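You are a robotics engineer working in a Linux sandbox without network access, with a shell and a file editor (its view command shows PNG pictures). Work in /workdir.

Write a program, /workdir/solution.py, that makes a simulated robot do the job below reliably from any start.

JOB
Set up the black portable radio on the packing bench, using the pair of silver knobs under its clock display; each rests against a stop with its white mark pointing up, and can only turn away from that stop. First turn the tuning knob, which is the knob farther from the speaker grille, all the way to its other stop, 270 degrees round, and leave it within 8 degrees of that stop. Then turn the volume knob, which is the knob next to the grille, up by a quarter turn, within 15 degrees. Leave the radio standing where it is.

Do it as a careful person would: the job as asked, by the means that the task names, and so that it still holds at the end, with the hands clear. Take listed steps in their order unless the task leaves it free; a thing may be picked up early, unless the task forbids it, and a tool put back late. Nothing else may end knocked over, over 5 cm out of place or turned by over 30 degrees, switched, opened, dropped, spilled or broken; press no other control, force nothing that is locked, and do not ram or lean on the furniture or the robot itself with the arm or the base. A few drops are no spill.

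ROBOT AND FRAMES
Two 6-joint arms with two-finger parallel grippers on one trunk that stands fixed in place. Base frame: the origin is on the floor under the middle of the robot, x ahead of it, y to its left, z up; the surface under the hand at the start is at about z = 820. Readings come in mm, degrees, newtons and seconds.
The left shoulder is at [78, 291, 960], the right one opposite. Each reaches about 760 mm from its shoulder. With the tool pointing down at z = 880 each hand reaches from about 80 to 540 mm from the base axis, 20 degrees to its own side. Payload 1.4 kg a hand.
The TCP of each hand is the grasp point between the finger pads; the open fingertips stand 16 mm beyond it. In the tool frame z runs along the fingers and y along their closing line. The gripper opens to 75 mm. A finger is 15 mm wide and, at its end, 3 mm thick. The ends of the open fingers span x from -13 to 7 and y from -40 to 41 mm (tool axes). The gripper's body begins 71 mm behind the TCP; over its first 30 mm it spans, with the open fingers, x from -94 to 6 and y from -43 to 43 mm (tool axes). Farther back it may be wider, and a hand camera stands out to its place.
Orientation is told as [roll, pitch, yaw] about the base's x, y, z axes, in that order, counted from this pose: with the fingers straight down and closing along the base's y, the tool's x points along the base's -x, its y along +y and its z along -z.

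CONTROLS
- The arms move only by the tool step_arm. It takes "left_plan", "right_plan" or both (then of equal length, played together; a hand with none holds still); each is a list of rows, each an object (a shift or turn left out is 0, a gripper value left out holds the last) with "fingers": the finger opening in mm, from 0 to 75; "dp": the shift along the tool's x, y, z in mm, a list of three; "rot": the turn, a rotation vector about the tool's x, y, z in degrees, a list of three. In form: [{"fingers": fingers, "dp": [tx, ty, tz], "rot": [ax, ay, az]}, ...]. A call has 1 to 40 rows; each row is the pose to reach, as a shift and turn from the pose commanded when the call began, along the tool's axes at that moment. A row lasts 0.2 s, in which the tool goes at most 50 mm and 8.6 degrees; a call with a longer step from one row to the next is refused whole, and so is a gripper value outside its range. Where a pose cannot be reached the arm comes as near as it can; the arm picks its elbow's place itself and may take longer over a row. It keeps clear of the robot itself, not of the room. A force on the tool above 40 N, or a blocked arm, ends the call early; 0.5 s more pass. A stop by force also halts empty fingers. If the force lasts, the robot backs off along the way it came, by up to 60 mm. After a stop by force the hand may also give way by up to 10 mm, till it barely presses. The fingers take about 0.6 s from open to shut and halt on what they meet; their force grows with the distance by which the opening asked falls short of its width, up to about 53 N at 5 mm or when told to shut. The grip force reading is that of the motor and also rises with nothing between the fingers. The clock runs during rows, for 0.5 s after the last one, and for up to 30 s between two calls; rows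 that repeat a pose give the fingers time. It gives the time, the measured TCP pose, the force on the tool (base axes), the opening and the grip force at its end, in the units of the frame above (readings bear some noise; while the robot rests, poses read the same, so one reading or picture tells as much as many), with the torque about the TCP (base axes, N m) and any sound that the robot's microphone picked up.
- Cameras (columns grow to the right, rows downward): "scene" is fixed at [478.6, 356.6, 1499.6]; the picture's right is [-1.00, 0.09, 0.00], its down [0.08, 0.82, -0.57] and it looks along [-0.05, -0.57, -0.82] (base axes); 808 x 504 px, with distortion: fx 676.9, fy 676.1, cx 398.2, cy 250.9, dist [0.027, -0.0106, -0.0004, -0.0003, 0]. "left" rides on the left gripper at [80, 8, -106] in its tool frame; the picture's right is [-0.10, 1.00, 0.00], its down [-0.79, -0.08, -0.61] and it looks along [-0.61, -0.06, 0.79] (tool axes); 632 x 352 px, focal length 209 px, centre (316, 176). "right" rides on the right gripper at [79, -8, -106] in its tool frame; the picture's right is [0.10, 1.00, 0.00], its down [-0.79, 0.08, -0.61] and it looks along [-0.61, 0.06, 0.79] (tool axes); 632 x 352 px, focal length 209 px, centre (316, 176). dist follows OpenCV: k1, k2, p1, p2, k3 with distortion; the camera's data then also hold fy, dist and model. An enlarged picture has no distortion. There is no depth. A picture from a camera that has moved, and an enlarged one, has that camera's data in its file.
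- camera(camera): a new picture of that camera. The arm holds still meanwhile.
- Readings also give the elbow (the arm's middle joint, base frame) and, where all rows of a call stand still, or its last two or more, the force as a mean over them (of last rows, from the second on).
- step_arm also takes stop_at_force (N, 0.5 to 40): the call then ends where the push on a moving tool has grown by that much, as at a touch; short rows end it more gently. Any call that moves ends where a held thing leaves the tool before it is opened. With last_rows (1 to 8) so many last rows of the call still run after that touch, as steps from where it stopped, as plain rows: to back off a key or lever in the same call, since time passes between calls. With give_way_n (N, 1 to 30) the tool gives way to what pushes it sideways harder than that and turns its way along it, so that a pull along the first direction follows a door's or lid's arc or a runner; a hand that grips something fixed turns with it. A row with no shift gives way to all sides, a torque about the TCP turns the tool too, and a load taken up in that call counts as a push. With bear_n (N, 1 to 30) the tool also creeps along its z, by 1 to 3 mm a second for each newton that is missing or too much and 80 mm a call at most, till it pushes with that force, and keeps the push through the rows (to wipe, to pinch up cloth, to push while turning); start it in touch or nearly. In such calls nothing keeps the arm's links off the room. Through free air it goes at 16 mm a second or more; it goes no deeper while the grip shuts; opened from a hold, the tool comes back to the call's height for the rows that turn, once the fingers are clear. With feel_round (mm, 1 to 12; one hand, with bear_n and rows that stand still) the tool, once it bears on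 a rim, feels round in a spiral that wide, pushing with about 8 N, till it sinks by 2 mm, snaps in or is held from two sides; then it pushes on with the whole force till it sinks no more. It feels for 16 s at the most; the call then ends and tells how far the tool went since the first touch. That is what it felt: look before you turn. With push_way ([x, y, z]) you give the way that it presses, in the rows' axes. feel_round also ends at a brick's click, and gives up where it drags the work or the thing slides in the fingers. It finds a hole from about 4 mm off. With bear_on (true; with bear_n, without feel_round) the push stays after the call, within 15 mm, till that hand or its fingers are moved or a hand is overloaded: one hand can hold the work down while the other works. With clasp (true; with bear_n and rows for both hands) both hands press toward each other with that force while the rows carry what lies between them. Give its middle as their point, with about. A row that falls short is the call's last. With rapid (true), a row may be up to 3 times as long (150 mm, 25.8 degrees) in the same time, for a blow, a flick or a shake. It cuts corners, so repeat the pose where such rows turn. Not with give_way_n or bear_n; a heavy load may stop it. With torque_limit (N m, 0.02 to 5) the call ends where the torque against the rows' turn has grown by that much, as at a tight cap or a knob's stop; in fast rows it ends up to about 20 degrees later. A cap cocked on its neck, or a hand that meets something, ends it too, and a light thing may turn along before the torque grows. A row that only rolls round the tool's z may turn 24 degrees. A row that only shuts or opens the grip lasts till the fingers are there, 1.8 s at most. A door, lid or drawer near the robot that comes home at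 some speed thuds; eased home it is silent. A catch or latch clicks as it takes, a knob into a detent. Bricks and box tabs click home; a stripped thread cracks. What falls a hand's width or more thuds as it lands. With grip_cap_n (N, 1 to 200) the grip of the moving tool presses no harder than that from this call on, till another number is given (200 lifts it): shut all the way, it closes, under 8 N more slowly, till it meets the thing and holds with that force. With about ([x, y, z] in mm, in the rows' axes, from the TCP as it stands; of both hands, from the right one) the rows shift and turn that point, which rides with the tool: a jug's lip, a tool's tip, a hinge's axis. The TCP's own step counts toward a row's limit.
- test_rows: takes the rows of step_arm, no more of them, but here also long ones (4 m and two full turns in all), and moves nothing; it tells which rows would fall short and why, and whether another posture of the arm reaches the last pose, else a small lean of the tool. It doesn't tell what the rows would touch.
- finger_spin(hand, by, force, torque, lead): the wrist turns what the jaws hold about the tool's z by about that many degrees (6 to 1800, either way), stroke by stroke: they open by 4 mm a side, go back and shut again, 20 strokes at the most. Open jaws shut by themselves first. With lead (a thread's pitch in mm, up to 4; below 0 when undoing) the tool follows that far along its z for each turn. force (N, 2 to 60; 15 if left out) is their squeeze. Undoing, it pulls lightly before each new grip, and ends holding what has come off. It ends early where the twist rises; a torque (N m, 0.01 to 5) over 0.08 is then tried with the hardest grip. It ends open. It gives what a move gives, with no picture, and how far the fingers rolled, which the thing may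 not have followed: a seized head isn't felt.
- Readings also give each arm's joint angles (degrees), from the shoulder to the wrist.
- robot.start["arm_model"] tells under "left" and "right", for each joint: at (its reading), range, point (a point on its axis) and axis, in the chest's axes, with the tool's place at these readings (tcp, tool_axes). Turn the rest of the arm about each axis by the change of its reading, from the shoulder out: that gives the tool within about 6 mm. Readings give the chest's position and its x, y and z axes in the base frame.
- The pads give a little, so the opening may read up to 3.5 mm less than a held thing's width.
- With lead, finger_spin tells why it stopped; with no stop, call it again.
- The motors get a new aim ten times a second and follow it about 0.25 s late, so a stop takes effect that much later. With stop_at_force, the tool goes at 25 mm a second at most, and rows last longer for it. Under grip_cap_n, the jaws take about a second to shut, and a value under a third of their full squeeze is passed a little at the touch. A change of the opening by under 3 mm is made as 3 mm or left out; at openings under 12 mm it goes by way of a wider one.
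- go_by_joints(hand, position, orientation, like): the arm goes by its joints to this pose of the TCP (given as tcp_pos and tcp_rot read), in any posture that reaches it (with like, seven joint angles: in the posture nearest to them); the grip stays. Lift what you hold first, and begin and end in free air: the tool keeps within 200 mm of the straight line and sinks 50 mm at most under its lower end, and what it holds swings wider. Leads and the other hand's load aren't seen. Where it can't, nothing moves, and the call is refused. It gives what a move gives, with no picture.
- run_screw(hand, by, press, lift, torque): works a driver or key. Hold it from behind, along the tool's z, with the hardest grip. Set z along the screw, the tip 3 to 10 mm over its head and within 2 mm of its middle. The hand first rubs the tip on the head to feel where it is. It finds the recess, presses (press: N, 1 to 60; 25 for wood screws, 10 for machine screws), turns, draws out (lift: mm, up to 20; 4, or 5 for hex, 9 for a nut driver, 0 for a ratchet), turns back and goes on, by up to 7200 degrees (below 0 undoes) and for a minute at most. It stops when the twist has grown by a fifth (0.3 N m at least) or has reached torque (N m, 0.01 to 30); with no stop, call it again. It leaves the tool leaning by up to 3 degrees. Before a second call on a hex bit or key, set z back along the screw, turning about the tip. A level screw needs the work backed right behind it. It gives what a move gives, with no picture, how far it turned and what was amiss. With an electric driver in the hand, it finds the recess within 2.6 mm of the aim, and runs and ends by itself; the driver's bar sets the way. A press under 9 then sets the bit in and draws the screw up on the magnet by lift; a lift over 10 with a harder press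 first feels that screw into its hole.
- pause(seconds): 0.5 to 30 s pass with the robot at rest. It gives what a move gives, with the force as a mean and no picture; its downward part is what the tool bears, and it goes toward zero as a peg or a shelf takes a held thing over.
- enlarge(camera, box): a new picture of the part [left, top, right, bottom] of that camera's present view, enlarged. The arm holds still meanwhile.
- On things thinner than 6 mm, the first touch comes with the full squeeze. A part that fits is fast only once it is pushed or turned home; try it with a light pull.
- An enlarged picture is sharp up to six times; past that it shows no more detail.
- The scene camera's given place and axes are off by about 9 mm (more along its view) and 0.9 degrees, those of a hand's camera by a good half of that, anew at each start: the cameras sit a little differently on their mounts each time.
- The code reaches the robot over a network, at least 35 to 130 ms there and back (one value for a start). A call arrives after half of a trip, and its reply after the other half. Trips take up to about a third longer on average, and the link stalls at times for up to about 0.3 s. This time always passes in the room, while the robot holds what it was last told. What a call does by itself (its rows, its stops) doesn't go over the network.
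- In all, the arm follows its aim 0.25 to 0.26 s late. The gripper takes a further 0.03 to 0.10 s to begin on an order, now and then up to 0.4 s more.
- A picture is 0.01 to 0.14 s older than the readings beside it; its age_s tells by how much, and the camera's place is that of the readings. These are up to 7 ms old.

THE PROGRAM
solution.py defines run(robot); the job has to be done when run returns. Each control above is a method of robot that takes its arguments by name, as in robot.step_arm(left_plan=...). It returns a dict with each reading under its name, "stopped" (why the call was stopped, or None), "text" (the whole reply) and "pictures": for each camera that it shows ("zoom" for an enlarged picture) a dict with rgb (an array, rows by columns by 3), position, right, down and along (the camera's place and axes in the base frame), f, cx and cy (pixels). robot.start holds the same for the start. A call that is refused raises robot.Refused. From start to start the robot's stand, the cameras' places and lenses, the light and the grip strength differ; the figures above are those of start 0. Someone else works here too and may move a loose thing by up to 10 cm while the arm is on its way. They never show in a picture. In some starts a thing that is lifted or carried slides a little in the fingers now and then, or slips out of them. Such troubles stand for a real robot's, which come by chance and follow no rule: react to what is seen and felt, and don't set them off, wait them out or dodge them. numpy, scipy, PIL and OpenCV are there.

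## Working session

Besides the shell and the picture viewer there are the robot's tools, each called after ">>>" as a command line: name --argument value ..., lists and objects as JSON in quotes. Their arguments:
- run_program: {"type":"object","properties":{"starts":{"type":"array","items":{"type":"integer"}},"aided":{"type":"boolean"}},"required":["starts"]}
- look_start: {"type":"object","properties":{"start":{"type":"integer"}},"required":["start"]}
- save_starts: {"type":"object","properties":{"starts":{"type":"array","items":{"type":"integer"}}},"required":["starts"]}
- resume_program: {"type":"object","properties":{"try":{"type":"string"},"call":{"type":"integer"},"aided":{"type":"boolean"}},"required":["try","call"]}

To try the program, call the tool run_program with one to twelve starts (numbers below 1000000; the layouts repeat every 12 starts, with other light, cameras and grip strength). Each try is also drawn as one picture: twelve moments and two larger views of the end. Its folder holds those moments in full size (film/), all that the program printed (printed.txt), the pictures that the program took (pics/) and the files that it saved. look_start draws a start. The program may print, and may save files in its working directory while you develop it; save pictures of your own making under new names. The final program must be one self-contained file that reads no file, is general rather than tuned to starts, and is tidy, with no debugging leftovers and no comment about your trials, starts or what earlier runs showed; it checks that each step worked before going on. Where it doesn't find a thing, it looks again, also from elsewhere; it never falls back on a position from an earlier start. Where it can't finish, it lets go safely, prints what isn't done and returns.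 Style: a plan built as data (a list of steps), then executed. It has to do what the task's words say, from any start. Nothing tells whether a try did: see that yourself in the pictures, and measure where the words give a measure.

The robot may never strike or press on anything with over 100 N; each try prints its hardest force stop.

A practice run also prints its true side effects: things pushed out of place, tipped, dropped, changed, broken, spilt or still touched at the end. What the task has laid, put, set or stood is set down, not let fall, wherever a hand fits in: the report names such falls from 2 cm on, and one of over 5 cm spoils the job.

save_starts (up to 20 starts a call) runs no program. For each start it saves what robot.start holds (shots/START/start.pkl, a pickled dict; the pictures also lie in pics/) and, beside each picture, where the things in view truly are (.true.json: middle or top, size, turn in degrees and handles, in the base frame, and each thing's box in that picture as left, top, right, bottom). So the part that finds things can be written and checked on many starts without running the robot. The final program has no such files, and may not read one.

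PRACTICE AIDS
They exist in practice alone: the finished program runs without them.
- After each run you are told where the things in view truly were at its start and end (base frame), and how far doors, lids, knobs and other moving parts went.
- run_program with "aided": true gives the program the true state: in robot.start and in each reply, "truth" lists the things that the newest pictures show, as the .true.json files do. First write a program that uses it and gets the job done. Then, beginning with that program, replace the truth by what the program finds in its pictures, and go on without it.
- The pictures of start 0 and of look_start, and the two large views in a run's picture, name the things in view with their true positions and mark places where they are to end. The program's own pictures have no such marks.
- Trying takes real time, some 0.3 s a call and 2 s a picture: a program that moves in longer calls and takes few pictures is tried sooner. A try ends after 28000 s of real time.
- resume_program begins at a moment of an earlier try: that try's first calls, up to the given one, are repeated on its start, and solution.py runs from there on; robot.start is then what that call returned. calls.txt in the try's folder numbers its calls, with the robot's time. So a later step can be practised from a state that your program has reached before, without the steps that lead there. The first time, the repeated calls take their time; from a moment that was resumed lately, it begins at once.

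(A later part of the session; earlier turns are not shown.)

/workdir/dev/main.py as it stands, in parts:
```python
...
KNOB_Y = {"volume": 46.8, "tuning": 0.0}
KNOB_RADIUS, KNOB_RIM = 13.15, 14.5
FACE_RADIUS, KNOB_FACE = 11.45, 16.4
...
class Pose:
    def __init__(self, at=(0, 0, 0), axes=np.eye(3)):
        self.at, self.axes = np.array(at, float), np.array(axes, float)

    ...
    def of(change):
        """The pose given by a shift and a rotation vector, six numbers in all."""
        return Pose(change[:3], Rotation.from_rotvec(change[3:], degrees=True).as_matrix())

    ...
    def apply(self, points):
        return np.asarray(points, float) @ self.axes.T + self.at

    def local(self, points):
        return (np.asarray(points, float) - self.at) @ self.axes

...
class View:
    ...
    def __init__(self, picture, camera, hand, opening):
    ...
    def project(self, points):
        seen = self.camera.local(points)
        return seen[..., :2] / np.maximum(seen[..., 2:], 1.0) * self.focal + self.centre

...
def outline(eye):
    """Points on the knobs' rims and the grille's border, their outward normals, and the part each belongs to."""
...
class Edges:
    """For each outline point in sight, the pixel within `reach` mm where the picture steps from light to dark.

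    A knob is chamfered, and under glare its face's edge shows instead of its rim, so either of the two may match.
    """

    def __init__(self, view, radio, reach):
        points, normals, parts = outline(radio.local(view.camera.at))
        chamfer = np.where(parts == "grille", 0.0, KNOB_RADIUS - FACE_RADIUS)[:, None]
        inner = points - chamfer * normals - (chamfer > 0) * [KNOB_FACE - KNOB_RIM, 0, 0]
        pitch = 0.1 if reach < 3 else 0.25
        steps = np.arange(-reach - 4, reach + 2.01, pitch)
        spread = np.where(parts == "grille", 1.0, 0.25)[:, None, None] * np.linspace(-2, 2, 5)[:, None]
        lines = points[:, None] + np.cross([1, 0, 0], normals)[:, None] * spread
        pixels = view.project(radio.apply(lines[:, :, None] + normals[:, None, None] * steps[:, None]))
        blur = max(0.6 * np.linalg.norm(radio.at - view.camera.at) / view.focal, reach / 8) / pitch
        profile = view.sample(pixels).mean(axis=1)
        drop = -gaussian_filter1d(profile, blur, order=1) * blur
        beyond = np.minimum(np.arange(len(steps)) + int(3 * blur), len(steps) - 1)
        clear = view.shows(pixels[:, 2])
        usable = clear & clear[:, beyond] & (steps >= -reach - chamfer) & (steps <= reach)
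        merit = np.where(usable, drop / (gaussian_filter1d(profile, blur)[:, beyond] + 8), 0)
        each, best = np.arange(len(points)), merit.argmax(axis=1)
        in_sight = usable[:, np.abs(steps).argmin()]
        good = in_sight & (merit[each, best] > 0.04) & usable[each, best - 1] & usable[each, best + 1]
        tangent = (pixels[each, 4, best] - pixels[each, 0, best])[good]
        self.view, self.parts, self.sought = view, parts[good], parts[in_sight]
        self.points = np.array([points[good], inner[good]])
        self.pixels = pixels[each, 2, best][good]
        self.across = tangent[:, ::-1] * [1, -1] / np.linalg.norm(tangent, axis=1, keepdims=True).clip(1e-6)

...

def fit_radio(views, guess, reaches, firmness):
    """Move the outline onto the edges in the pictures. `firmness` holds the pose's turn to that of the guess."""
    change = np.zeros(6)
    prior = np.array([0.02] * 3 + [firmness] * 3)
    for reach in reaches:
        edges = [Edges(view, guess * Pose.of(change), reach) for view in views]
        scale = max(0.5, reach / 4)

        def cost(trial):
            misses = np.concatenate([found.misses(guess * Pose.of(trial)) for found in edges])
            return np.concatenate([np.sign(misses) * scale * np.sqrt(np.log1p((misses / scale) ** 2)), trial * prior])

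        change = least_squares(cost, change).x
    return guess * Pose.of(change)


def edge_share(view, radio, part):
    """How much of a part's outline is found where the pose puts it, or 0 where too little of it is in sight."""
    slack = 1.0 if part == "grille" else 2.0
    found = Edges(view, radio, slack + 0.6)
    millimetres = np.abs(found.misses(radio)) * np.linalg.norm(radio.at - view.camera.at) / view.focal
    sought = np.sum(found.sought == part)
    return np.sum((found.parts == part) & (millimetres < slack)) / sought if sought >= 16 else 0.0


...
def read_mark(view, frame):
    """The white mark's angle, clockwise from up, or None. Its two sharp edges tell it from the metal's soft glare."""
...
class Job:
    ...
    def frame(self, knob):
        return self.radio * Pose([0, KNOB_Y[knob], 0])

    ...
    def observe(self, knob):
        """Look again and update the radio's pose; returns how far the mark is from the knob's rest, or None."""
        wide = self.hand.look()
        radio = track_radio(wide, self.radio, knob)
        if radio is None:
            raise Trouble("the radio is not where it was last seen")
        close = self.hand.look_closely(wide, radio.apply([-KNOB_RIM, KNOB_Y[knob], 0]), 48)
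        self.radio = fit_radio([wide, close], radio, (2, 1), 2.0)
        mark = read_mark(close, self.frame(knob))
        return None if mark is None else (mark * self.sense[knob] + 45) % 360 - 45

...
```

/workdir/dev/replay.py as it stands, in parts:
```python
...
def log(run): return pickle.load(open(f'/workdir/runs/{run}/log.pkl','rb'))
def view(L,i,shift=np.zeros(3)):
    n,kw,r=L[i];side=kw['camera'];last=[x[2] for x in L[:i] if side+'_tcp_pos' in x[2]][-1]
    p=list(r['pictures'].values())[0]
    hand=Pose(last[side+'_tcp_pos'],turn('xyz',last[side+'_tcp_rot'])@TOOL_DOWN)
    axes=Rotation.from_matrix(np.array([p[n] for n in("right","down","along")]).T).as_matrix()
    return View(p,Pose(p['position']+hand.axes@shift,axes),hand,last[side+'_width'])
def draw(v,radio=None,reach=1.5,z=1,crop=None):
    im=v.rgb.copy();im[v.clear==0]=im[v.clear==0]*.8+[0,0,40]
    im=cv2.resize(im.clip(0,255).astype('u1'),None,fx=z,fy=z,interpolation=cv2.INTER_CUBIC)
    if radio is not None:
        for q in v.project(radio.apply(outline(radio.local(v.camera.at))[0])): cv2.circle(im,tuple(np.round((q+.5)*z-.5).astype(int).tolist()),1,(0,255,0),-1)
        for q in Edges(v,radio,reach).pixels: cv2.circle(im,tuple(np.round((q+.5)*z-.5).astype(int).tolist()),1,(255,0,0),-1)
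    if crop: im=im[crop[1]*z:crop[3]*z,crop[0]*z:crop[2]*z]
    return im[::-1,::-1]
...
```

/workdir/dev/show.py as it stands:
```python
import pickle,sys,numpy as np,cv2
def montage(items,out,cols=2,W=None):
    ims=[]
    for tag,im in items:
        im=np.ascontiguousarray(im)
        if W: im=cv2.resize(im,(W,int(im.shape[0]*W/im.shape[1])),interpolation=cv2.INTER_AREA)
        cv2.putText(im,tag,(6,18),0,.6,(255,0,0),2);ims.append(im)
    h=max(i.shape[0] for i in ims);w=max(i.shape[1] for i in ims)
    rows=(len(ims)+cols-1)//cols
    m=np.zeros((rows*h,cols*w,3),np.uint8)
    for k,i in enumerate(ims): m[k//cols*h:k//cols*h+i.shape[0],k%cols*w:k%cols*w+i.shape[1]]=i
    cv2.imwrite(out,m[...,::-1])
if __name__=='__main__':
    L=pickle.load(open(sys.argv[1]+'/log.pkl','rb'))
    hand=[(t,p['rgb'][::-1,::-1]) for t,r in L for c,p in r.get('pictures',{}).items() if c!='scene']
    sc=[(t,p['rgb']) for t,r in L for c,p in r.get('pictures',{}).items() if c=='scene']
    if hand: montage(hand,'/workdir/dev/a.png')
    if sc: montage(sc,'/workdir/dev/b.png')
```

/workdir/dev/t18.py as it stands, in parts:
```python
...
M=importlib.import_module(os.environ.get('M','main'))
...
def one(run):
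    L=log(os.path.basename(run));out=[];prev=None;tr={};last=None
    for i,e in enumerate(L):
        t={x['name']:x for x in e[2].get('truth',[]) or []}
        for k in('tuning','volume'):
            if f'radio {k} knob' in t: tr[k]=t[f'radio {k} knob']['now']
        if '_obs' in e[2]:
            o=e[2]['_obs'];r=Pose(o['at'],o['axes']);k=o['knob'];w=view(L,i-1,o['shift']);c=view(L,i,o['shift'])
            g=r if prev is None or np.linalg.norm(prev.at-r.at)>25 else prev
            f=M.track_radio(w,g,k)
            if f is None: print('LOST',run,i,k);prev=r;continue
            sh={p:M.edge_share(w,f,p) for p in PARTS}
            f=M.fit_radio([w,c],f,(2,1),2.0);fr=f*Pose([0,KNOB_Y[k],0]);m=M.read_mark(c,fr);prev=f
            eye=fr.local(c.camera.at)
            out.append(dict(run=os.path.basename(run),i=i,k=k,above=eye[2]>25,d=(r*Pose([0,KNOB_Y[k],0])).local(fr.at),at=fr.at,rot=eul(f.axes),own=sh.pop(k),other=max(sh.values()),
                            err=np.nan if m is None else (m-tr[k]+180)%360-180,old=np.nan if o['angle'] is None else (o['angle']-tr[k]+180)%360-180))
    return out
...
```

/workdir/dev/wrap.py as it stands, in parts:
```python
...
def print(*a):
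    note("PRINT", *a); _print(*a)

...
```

```bash
cd /workdir/dev && python3 - <<'E'
s=open('main.py').read()
s=s.replace('''    A knob is chamfered, and under glare its face's edge shows instead of its rim, so either of the two may match.
''','''    Seen level, a knob's face may glare, and its edge then shows instead of the rim, so either of the two may match.
''')
s=s.replace('''        points, normals, parts = outline(radio.local(view.camera.at))
        chamfer = np.where(parts == "grille", 0.0, KNOB_RADIUS - FACE_RADIUS)[:, None]
        inner = points - chamfer * normals - (chamfer > 0) * [KNOB_FACE - KNOB_RIM, 0, 0]
''','''        eye = radio.local(view.camera.at)
        points, normals, parts = outline(eye)
        may_glare = (parts != "grille")[:, None] & (eye[2] < 0.15 * np.linalg.norm(eye))
        chamfer = may_glare * (KNOB_RADIUS - FACE_RADIUS)
        inner = points - chamfer * normals - may_glare * [KNOB_FACE - KNOB_RIM, 0, 0]
''')
open('main.py','w').write(s)
E
time python3 t18.py '008*' '009*' '010*' '013*'; echo OLD; M=final_v1 python3 t18.py '008*' '009*' '010*' '013*'
```

```text
008_start11      own 0.98 oth 0.99 mark above 0.8 (3.8) level 0.9 (0.9) none 0 (5) dx -0.4..0.5 mean -0.1 lat 0.2
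008_start2       own 0.96 oth 1.00 mark above 0.8 (2.2) level 1.2 (0.5) none 1 (6) dx -1.4..0.2 mean -0.1 lat 0.4
008_start3       own 1.00 oth 0.95 mark above 0.8 (2.9) level 7.9 (4.3) none 2 (7) dx -7.8..0.4 mean -1.2 lat 2.0
008_start4       own 0.98 oth 1.00 mark above 0.8 (2.3) level 1.6 (0.5) none 0 (3) dx -0.6..0.8 mean -0.0 lat 0.3
008_start7       own 1.00 oth 1.00 mark above 0.8 (2.3) level 7.4 (2.5) none 0 (4) dx -8.1..0.3 mean -1.3 lat 2.3
009_start12      own 0.94 oth 0.98 mark above 0.4 (0.5) level 0.4 (0.5) none 0 (0) dx -0.4..0.4 mean -0.0 lat 0.2
009_start13      own 1.00 oth 1.00 mark above 0.3 (0.9) level 1.5 (1.1) none 0 (0) dx -0.3..0.1 mean -0.1 lat 0.1
009_start14      own 0.97 oth 0.98 mark above 0.6 (1.0) level 1.2 (0.8) none 1 (1) dx -0.5..0.3 mean -0.2 lat 0.1
009_start16      own 0.95 oth 0.98 mark above 0.5 (0.9) level 7.7 (0.9) none 0 (0) dx -4.5..0.1 mean -0.4 lat 1.6
009_start17      own 1.00 oth 0.98 mark above 0.4 (0.6) level 4.6 (0.9) none 0 (0) dx -4.8..0.2 mean -0.2 lat 1.8
009_start18      own 0.96 oth 0.96 mark above 0.8 (1.2) level 3.7 (1.1) none 1 (1) dx -1.6..0.6 mean -0.2 lat 1.5
009_start2       own 0.98 oth 0.98 mark above 0.5 (1.0) level 1.3 (1.0) none 0 (0) dx -0.5..0.1 mean -0.1 lat 0.1
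009_start9       own 0.98 oth 1.00 mark above 0.8 (2.4) level 1.3 (0.8) none 0 (0) dx -7.7..0.2 mean -0.6 lat 2.0
010_start12      own 0.97 oth 0.98 mark above 0.5 (0.5) level 1.7 (1.5) none 0 (0) dx -0.3..0.4 mean -0.1 lat 0.2
010_start18      own 1.00 oth 0.98 mark above 0.9 (0.9) level 3.8 (1.3) none 0 (0) dx -7.9..0.3 mean -0.4 lat 1.6
010_start19      own 0.97 oth 0.94 mark above 1.0 (0.9) level 13.4 (0.8) none 0 (0) dx -1.3..0.3 mean -0.1 lat 1.6
010_start20      own 0.97 oth 1.00 mark above 0.7 (0.8) level 1.4 (1.3) none 0 (0) dx -0.9..0.2 mean -0.1 lat 0.4
010_start21      own 1.00 oth 0.94 mark above 0.7 (0.8) level 8.3 (1.6) none 1 (1) dx -1.4..0.3 mean -0.3 lat 1.5
010_start22      own 0.97 oth 0.98 mark above 0.8 (0.6) level 1.6 (1.4) none 1 (1) dx -0.5..0.2 mean -0.1 lat 0.1
013_start940008  own 0.95 oth 0.98 mark above 0.9 (0.9) level 2.7 (10.6) none 0 (0) dx -7.3..0.2 mean -1.4 lat 1.1
OLD
008_start11      own 0.96 oth 0.96 mark above 0.7 (3.8) level 1.0 (0.9) none 0 (5) dx -0.2..0.5 mean 0.0 lat 0.2
008_start2       own 0.96 oth 0.99 mark above 0.8 (2.2) level 1.0 (0.5) none 1 (6) dx -1.2..0.2 mean -0.0 lat 0.2
008_start3       own 0.96 oth 0.95 mark above 0.8 (2.9) level 8.6 (4.3) none 2 (7) dx -0.1..0.1 mean 0.0 lat 0.1
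008_start4       own 0.96 oth 1.00 mark above 0.8 (2.3) level 1.4 (0.5) none 0 (3) dx -0.6..0.3 mean -0.0 lat 0.3
008_start7       own 0.96 oth 1.00 mark above 0.8 (2.3) level 0.9 (2.5) none 0 (4) dx -0.1..0.3 mean 0.0 lat 0.1
009_start12      own 0.97 oth 0.98 mark above 0.4 (0.5) level 0.4 (0.5) none 0 (0) dx -0.1..0.4 mean 0.1 lat 0.2
009_start13      own 1.00 oth 1.00 mark above 0.4 (0.9) level 1.2 (1.1) none 0 (0) dx -0.2..0.1 mean -0.0 lat 0.1
009_start14      own 0.96 oth 0.94 mark above 0.5 (1.0) level 0.9 (0.8) none 1 (1) dx -0.2..0.3 mean 0.0 lat 0.1
009_start16      own 0.93 oth 1.00 mark above 0.5 (0.9) level 1.1 (0.9) none 0 (0) dx -0.2..0.1 mean 0.0 lat 0.1
009_start17      own 1.00 oth 1.00 mark above 0.4 (0.6) level 1.1 (0.9) none 0 (0) dx -0.4..0.2 mean -0.0 lat 0.2
009_start18      own 0.96 oth 0.96 mark above 0.8 (1.2) level 1.4 (1.1) none 1 (1) dx -0.2..0.6 mean 0.0 lat 0.3
009_start2       own 0.98 oth 0.98 mark above 0.7 (1.0) level 1.1 (1.0) none 0 (0) dx -0.1..0.4 mean 0.0 lat 0.1
009_start9       own 0.97 oth 1.00 mark above 0.8 (2.4) level 1.1 (0.8) none 0 (0) dx -0.2..0.2 mean 0.0 lat 0.3
010_start12      own 0.97 oth 1.00 mark above 0.5 (0.5) level 1.5 (1.5) none 0 (0) dx -0.2..0.3 mean 0.0 lat 0.2
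010_start18      own 0.93 oth 0.98 mark above 0.9 (0.9) level 1.4 (1.3) none 0 (0) dx -0.1..0.3 mean -0.0 lat 0.2
010_start19      own 0.83 oth 0.96 mark above 1.0 (0.9) level 0.7 (0.8) none 0 (0) dx -0.1..0.1 mean 0.0 lat 0.0
010_start20      own 0.97 oth 0.99 mark above 0.7 (0.8) level 1.3 (1.3) none 0 (0) dx -0.2..0.1 mean -0.0 lat 0.1
010_start21      own 0.98 oth 0.94 mark above 1.0 (0.8) level 1.6 (1.6) none 1 (1) dx -1.4..0.1 mean -0.1 lat 0.6
010_start22      own 0.95 oth 0.98 mark above 0.6 (0.6) level 1.4 (1.4) none 1 (1) dx -0.2..0.2 mean 0.0 lat 0.1
013_start940008  own 0.77 oth 0.85 mark above 0.9 (0.9) level 10.6 (10.6) none 0 (0) dx -0.7..1.1 mean 0.0 lat 0.4
real	1m14.458s
user	2m2.577s
sys	0m7.074s
```

```bash
cd /workdir/dev && python3 - <<'E'
s=open('main.py').read()
s=s.replace('''    Seen level, a knob's face may glare, and its edge then shows instead of the rim, so either of the two may match.
''','''    Seen level, a knob's face may glare, so that its edge shows instead of the rim. With `glare`, either may match.
''')
s=s.replace("def __init__(self, view, radio, reach):","def __init__(self, view, radio, reach, glare):")
s=s.replace('''[:, None] & (eye[2] < 0.15 * np.linalg.norm(eye))''','''[:, None] & (glare and eye[2] < 0.15 * np.linalg.norm(eye))''')
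s=s.replace("def fit_radio(views, guess, reaches, firmness):","def fit_radio(views, guess, reaches, firmness, glare=False):")
s=s.replace("Edges(view, guess * Pose.of(change), reach) for","Edges(view, guess * Pose.of(change), reach, glare) for")
s=s.replace("Edges(view, radio, slack + 0.6)","Edges(view, radio, slack + 0.6, glare=True)")
s=s.replace('''        self.radio = fit_radio([wide, close], radio, (2, 1), 2.0)
''','''        self.radio = refine_radio([wide, close], radio)
''')
s=s.replace('''def edge_share(view''','''def refine_radio(views, radio):
    """Fit closely, by the knobs' rims alone at first, since a face's edge is easily mistaken for the rim."""
    return fit_radio(views, fit_radio(views, radio, (2, 1), 2.0), (1, 1), 2.0, glare=True)


def edge_share(view''')
open('main.py','w').write(s)
s=open('t18.py').read()
s=s.replace("f=M.fit_radio([w,c],f,(2,1),2.0)","f=M.refine_radio([w,c],f) if hasattr(M,'refine_radio') else M.fit_radio([w,c],f,(2,1),2.0)")
open('t18.py','w').write(s)
s=open('replay.py').read()
s=s.replace("Edges(v,radio,reach)","Edges(v,radio,reach,True)")
open('replay.py','w').write(s)
E
time python3 t18.py '008*' '009*' '010*' '013*'; python3 t18.py '013*'
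```

```text
008_start11      own 0.98 oth 0.96 mark above 0.7 (3.8) level 0.9 (0.9) none 0 (5) dx -0.2..0.5 mean -0.0 lat 0.2
008_start2       own 0.96 oth 0.99 mark above 0.6 (2.2) level 1.1 (0.5) none 1 (6) dx -1.4..0.3 mean -0.1 lat 0.3
008_start3       own 1.00 oth 0.95 mark above 0.7 (2.9) level 12.1 (4.3) none 2 (7) dx -0.3..1.2 mean 0.1 lat 0.7
008_start4       own 0.96 oth 1.00 mark above 0.6 (2.3) level 1.5 (0.5) none 0 (3) dx -0.2..0.7 mean -0.0 lat 0.2
008_start7       own 1.00 oth 1.00 mark above 0.7 (2.3) level 1.1 (2.5) none 0 (4) dx -0.4..1.0 mean -0.0 lat 0.3
009_start12      own 0.97 oth 0.98 mark above 0.5 (0.5) level 0.4 (0.5) none 0 (0) dx -0.3..0.7 mean 0.1 lat 0.3
009_start13      own 1.00 oth 1.00 mark above 0.3 (0.9) level 1.5 (1.1) none 0 (0) dx -0.2..0.4 mean 0.0 lat 0.1
009_start14      own 0.96 oth 0.94 mark above 0.5 (1.0) level 1.1 (0.8) none 1 (1) dx -0.2..0.5 mean 0.0 lat 0.2
009_start16      own 0.93 oth 1.00 mark above 0.6 (0.9) level 1.2 (0.9) none 0 (0) dx -0.3..0.4 mean 0.0 lat 0.1
009_start17      own 1.00 oth 1.00 mark above 0.4 (0.6) level 1.3 (0.9) none 0 (0) dx -0.2..0.4 mean 0.0 lat 0.1
009_start18      own 0.96 oth 0.96 mark above 0.8 (1.2) level 1.4 (1.1) none 1 (1) dx -0.3..0.8 mean -0.0 lat 0.4
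009_start2       own 0.98 oth 0.98 mark above 0.6 (1.0) level 1.3 (1.0) none 0 (0) dx -0.4..0.2 mean -0.0 lat 0.1
009_start9       own 0.98 oth 1.00 mark above 0.8 (2.4) level 1.1 (0.8) none 0 (0) dx -0.6..0.1 mean -0.1 lat 0.3
010_start12      own 0.97 oth 1.00 mark above 0.6 (0.5) level 1.5 (1.5) none 0 (0) dx -0.3..0.4 mean -0.0 lat 0.2
010_start18      own 1.00 oth 0.98 mark above 0.9 (0.9) level 1.3 (1.3) none 0 (0) dx -0.3..0.4 mean -0.1 lat 0.2
010_start19      own 0.97 oth 0.96 mark above 0.7 (0.9) level 0.8 (0.8) none 0 (0) dx -0.2..0.4 mean -0.0 lat 0.1
010_start20      own 0.97 oth 1.00 mark above 0.7 (0.8) level 1.4 (1.3) none 0 (0) dx -0.9..0.2 mean -0.1 lat 0.4
010_start21      own 1.00 oth 0.94 mark above 0.4 (0.8) level 1.6 (1.6) none 1 (1) dx -1.0..0.8 mean -0.1 lat 0.5
010_start22      own 0.95 oth 0.98 mark above 0.7 (0.6) level 1.4 (1.4) none 1 (1) dx -0.3..0.4 mean -0.0 lat 0.2
013_start940008  own 0.98 oth 0.85 mark above 0.8 (0.9) level 11.2 (10.6) none 0 (0) dx -3.2..1.1 mean -0.4 lat 0.7
013_start940008  own 0.98 oth 0.85 mark above 0.8 (0.9) level 11.2 (10.6) none 0 (0) dx -3.2..1.1 mean -0.4 lat 0.7
12 tuning [467.76 -14.49 864.46] [-4.76  3.06  1.82] [ 0.31  0.02 -0.17] 1.0 -0.6 -0.3
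15 tuning [471.08 -12.63 861.74] [-4.91  2.77  1.75] [ 0.38  0.06 -0.12] 1.0 -0.5 -0.4
18 tuning [475.45  -4.49 851.99] [-4.78  1.87  0.38] [-0.58  0.03  0.03] 1.0 -0.2 -0.9
21 tuning [474.71  -1.42 852.86] [-4.88  1.73  0.46] [-0.34 -0.   -0.05] 1.0 0.2 0.1
24 tuning [475.48  -3.31 853.73] [-4.81  1.86  0.14] [-0.56  0.12 -0.11] 1.0 0.0 -0.7
27 tuning [472.57  -4.09 859.33] [-5.13  2.26  0.97] [-0.05  0.02 -0.01] 1.0 -0.2 -0.4
30 tuning [479.68  -5.36 866.33] [-5.81  3.39  3.29] [1.09 0.13 0.21] 1.0 -8.5 -8.9
43 tuning [472.56  -2.25 854.42] [-4.37  2.24  0.36] [-0.47 -0.07 -0.01] 1.0 0.6 0.3
46 tuning [471.37  -5.17 859.45] [-5.12  2.25  0.73] [-0.24  0.01 -0.02] 1.0 0.2 0.1
49 tuning [471.09  -6.62 865.69] [-5.49  2.92  1.08] [-3.15 -0.15  0.12] 1.0 0.4 -2.7
61 tuning [473.86  -1.66 854.32] [-4.56  1.9   0.46] [-0.3   0.03 -0.04] 1.0 -0.0 0.1
64 tuning [472.2   -3.88 859.64] [-5.06  2.25  0.99] [-0.31  0.04 -0.09] 1.0 -0.1 0.3
67 tuning [479.64  -5.3  866.49] [-5.8   3.42  3.27] [0.54 0.07 0.11] 1.0 5.3 5.0
80 tuning [472.84  -2.98 855.18] [-4.43  2.27  0.46] [-0.31 -0.03  0.05] 1.0 0.6 0.5
83 tuning [471.26  -5.67 859.87] [-5.23  2.37  0.94] [-0.58  0.02  0.01] 0.98 0.3 0.6
86 tuning [471.67  -7.19 866.01] [-5.48  2.89  1.27] [-2.11 -0.05  0.11] 1.0 0.5 1.2
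97 tuning [473.49  -1.88 854.11] [-4.53  1.98  0.45] [-0.07  0.01 -0.02] 1.0 -0.7 -0.6
100 tuning [472.15  -4.16 859.39] [-5.07  2.26  0.85] [-0.    0.01 -0.  ] 1.0 -0.6 -0.5
103 tuning [477.22  -5.83 866.15] [-5.77  3.32  2.7 ] [-0.46 -0.08  0.01] 1.0 3.6 3.9
117 tuning [471.37  -2.92 854.99] [-4.46  2.2   0.1 ] [-1.08 -0.07  0.03] 0.98 -1.2 -0.2
121 tuning [465.2  -13.54 867.71] [-4.89  2.97  1.52] [ 0.22 -0.   -0.12] 1.0 -0.5 -0.4
124 tuning [466.67 -14.13 863.61] [-4.97  2.82  0.92] [ 0.29  0.05 -0.12] 1.0 -0.4 -0.5
127 volume [466.12  32.17 867.35] [-4.81  3.    1.61] [ 0.11 -0.02 -0.08] 1.0 -0.6 -0.2
130 volume [469.12  32.11 864.99] [-5.01  2.59  1.08] [ 0.14 -0.   -0.06] 1.0 -0.5 -0.3
133 volume [470.61  38.55 862.34] [-5.39  2.01  0.86] [-0.63  0.34  0.22] 1.0 -0.3 -3.5
136 volume [472.33  38.44 862.34] [-5.22  1.99  1.89] [-0.46 -0.16 -0.02] 1.0 -11.2 -10.2
139 volume [473.07  36.58 863.02] [-5.32  2.37  1.27] [-0.19 -0.08  0.18] 1.0 -11.0 -10.6
142 volume [469.93  37.66 868.42] [-5.52  2.35  1.29] [-1.78 -0.39  0.02] 1.0 -10.8 -9.9
145 volume [469.38  38.97 873.57] [-5.52  1.67  1.21] [-2.97 -0.74  0.11] 1.0 -9.7 -7.0
160 volume [471.97  38.94 863.56] [-5.37  2.45  1.61] [-0.82 -0.3   0.53] 1.0 -6.1 -9.2
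163 volume [471.42  38.42 866.18] [-5.5   2.54  1.57] [-0.66 -0.22  0.3 ] 1.0 -7.5 -9.0
166 volume [469.95  38.22 869.38] [-5.59  2.13  1.32] [-2.28 -0.64  0.32] 1.0 -8.2 -8.8
178 volume [473.09  41.24 862.31] [-5.06  2.13  1.68] [ 0.08  0.   -0.18] 1.0 -6.0 -4.3
181 volume [472.29  39.87 865.39] [-5.6   2.63  1.8 ] [-0.35 -0.18  0.11] 1.0 -1.5 -2.4
184 volume [471.92  39.96 867.87] [-5.64  2.5   1.76] [-0.47 -0.24  0.12] 1.0 -2.4 -3.3
193 volume [475.52  41.74 863.21] [-5.15  2.34  2.39] [-0.07 -0.01 -0.07] 1.0 -4.6 -4.1
197 volume [468.71  31.54 868.24] [-4.89  2.79  1.14] [ 0.09 -0.   -0.06] 1.0 0.1 0.1
200 volume [468.75  34.01 865.01] [-5.03  2.57  1.15] [ 0.14  0.01 -0.04] 1.0 0.7 0.6
203 tuning [466.31 -14.18 865.99] [-4.81  3.04  1.1 ] [ 0.14 -0.   -0.07] 1.0 -0.6 -0.5
206 tuning [467.42 -12.21 863.09] [-5.03  2.75  0.88] [ 0.26  0.03 -0.06] 1.0 -0.8 -0.7
209 volume [467.    33.41 867.61] [-4.86  2.94  1.46] [ 0.18 -0.01 -0.12] 1.0 0.3 0.4
212 volume [469.37  33.88 865.03] [-5.    2.69  1.11] [ 0.21  0.01 -0.09] 1.0 0.6 0.9
real	1m29.762s
user	2m29.834s
sys	0m6.969s
```

```bash
cd /workdir/dev && cp main.py mix.py && cp final_v1.py main.py && sed -i 's/Edges(v,radio,reach,True)/Edges(v,radio,reach)/' replay.py && cat > t19.py <<'E'
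# two-ring search in the close-up
from replay import *
import glob,os,time
from multiprocessing import Pool
cv2.setNumThreads(1)
RR=float(os.environ.get('RR',13.1));FR=float(os.environ.get('FR',11.45));FX=float(os.environ.get('FX',16.4));PW=float(os.environ.get('PW',.5));BL=float(os.environ.get('BL',.15))
def centre_knob(view,frame,pitch=0.1):
    eye=frame.local(view.camera.at)
    y,z=np.meshgrid(*[np.arange(-17,17.01,pitch)]*2)
    angles=np.radians(np.arange(0,360,3.0));out=np.stack([np.cos(angles),np.sin(angles)],-1)
    grid=np.stack(np.meshgrid(*[np.arange(-2.5,2.51,pitch)]*2),-1).reshape(-1,2)
    pix=view.project(frame.apply(np.stack([0*y-KNOB_RIM,y,z],-1))).astype('f4')
    flat=cv2.GaussianBlur(cv2.remap(np.log(view.rgb+20),pix,None,cv2.INTER_LINEAR),(0,0),BL/pitch)
    gz,gy=np.gradient(flat,axis=(0,1))
    r=np.hypot(y,z).clip(1e-6)
    e=np.linalg.norm((gy*y[...,None]+gz*z[...,None])/r[...,None],axis=-1)**PW
    best=[]
    n=int(14.5/pitch)
    for d in np.arange(-10,10.1,1.0):
        T=np.zeros((2*n+1,2*n+1),'f4')
        for rad,x in ((RR,KNOB_RIM),(FR,FX)):
            P=np.concatenate([np.full((120,1),-x),rad*out],1)+d*(np.array([-KNOB_RIM,0,0])-eye)/(-KNOB_RIM-eye[0])
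            q=eye[1:]+(P[:,1:]-eye[1:])*((-KNOB_RIM-eye[0])/(P[:,:1]-eye[0]))
            q=np.round(q/pitch).astype(int)+n
            T[q[:,1].clip(0,2*n),q[:,0].clip(0,2*n)]=1
        S=cv2.matchTemplate(e.astype('f4'),T,cv2.TM_CCORR)
        _,s,_,(c,rw)=cv2.minMaxLoc(S)
        best.append((s,d,(c+n)*pitch-17,(rw+n)*pitch-17))
    s,d,a,b=max(best)
    return np.array([0,a,b])+d*(np.array([-KNOB_RIM,0,0])-eye)/(-KNOB_RIM-eye[0])
def one(run):
    L=log(os.path.basename(run));out=[];tr={}
    for i,e in enumerate(L):
        t={x['name']:x for x in e[2].get('truth',[]) or []}
        for k in('tuning','volume'):
            if f'radio {k} knob' in t: tr[k]=t[f'radio {k} knob']['now']
        if '_obs' in e[2]:
            o=e[2]['_obs'];r=Pose(o['at'],o['axes']);k=o['knob'];c=view(L,i,o['shift'])
            fr=r*Pose([0,KNOB_Y[k],0]);d=centre_knob(c,fr);m=read_mark(c,fr*Pose(d));m0=read_mark(c,fr)
            er=lambda m: np.nan if m is None else (m-tr[k]+180)%360-180
            out.append(dict(run=os.path.basename(run),i=i,k=k,above=fr.local(c.camera.at)[2]>35,d=d,err=er(m),old=er(m0)))
    return out
if __name__=='__main__':
    runs=sorted(sum([glob.glob('/workdir/runs/'+p) for p in sys.argv[1:]],[]))
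    R=Pool(2).map(one,runs)
    for rs in R:
        if not rs: continue
        e=np.array([r['err'] for r in rs]);o=np.array([r['old'] for r in rs]);d=np.array([r['d'] for r in rs]);ab=np.array([r['above'] for r in rs])
        print(f"{rs[0]['run']:16s} mark above {np.nanmax(abs(e[ab])):.1f} ({np.nanmax(abs(o[ab])):.1f}) level {np.nanmax(abs(e[~ab])):.1f} ({np.nanmax(abs(o[~ab])):.1f}) none {np.isnan(e).sum()} ({np.isnan(o).sum()}) | level dx {d[~ab,0].min():.0f}..{d[~ab,0].max():.0f} mean {d[~ab,0].mean():.1f} lat {abs(d[~ab,1:]).max():.1f} | above dx {d[ab,0].min():.0f}..{d[ab,0].max():.0f}")
    if len(R)==1:
        for r in R[0]: print(r['i'],r['k'],r['above'],r['d'],round(r['err'],1),round(r['old'],1))
E
time python3 t19.py '008*' '009*' '010*' '013*'
```

```text
008_start11      mark above 0.8 (0.7) level 1.0 (1.0) none 0 (0) | level dx -1..0 mean -0.7 lat 0.1 | above dx -1..2
008_start2       mark above 0.8 (0.5) level 1.7 (1.0) none 1 (1) | level dx -1..0 mean -0.6 lat 0.1 | above dx -2..2
008_start3       mark above 0.7 (0.8) level 1.6 (8.5) none 2 (2) | level dx -1..0 mean -0.4 lat 1.1 | above dx -1..2
008_start4       mark above 0.7 (0.7) level 1.4 (1.4) none 0 (0) | level dx -2..0 mean -0.8 lat 0.3 | above dx -2..0
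008_start7       mark above 1.3 (0.7) level 1.7 (1.0) none 0 (0) | level dx -1..0 mean -0.6 lat 0.1 | above dx -2..2
009_start12      mark above 0.3 (0.4) level 0.7 (0.5) none 0 (0) | level dx -1..-1 mean -1.0 lat 0.2 | above dx -2..1
009_start13      mark above 0.9 (0.3) level 1.7 (1.3) none 0 (0) | level dx -1..0 mean -0.7 lat 0.2 | above dx -2..1
009_start14      mark above 1.7 (0.5) level 1.7 (0.9) none 1 (1) | level dx -1..0 mean -0.8 lat 0.1 | above dx -2..2
009_start16      mark above 1.0 (0.6) level 1.1 (1.1) none 0 (0) | level dx -1..0 mean -0.6 lat 0.1 | above dx -1..1
009_start17      mark above 0.7 (0.4) level 1.1 (1.1) none 0 (0) | level dx -2..0 mean -0.8 lat 0.2 | above dx -2..1
009_start18      mark above 1.3 (0.8) level 1.4 (1.4) none 1 (1) | level dx -1..0 mean -0.2 lat 0.1 | above dx -2..2
009_start2       mark above 1.3 (0.7) level 1.5 (1.2) none 0 (0) | level dx -1..0 mean -0.7 lat 0.1 | above dx -3..2
009_start9       mark above 2.4 (2.4) level 1.6 (1.1) none 0 (0) | level dx -1..0 mean -0.9 lat 0.2 | above dx -3..1
010_start12      mark above 0.9 (0.5) level 1.6 (1.5) none 0 (0) | level dx -1..0 mean -0.7 lat 0.2 | above dx -2..2
010_start18      mark above 1.4 (0.9) level 1.3 (1.3) none 0 (0) | level dx -1..0 mean -0.4 lat 0.2 | above dx -2..2
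010_start19      mark above 1.0 (0.9) level 1.1 (0.8) none 0 (0) | level dx -1..0 mean -0.7 lat 0.2 | above dx -2..2
010_start20      mark above 1.0 (0.6) level 1.4 (1.3) none 0 (0) | level dx -1..0 mean -0.8 lat 0.3 | above dx -3..2
010_start21      mark above 1.1 (0.8) level 1.6 (1.6) none 1 (1) | level dx -1..1 mean -0.6 lat 0.2 | above dx -3..2
010_start22      mark above 1.2 (0.6) level 1.4 (1.4) none 1 (1) | level dx -1..1 mean -0.5 lat 0.3 | above dx -2..1
013_start940008  mark above 1.2 (0.9) level 1.6 (10.6) none 0 (0) | level dx -8..0 mean -1.9 lat 1.6 | above dx -2..2
real	0m36.809s
user	1m1.975s
sys	0m5.329s
```

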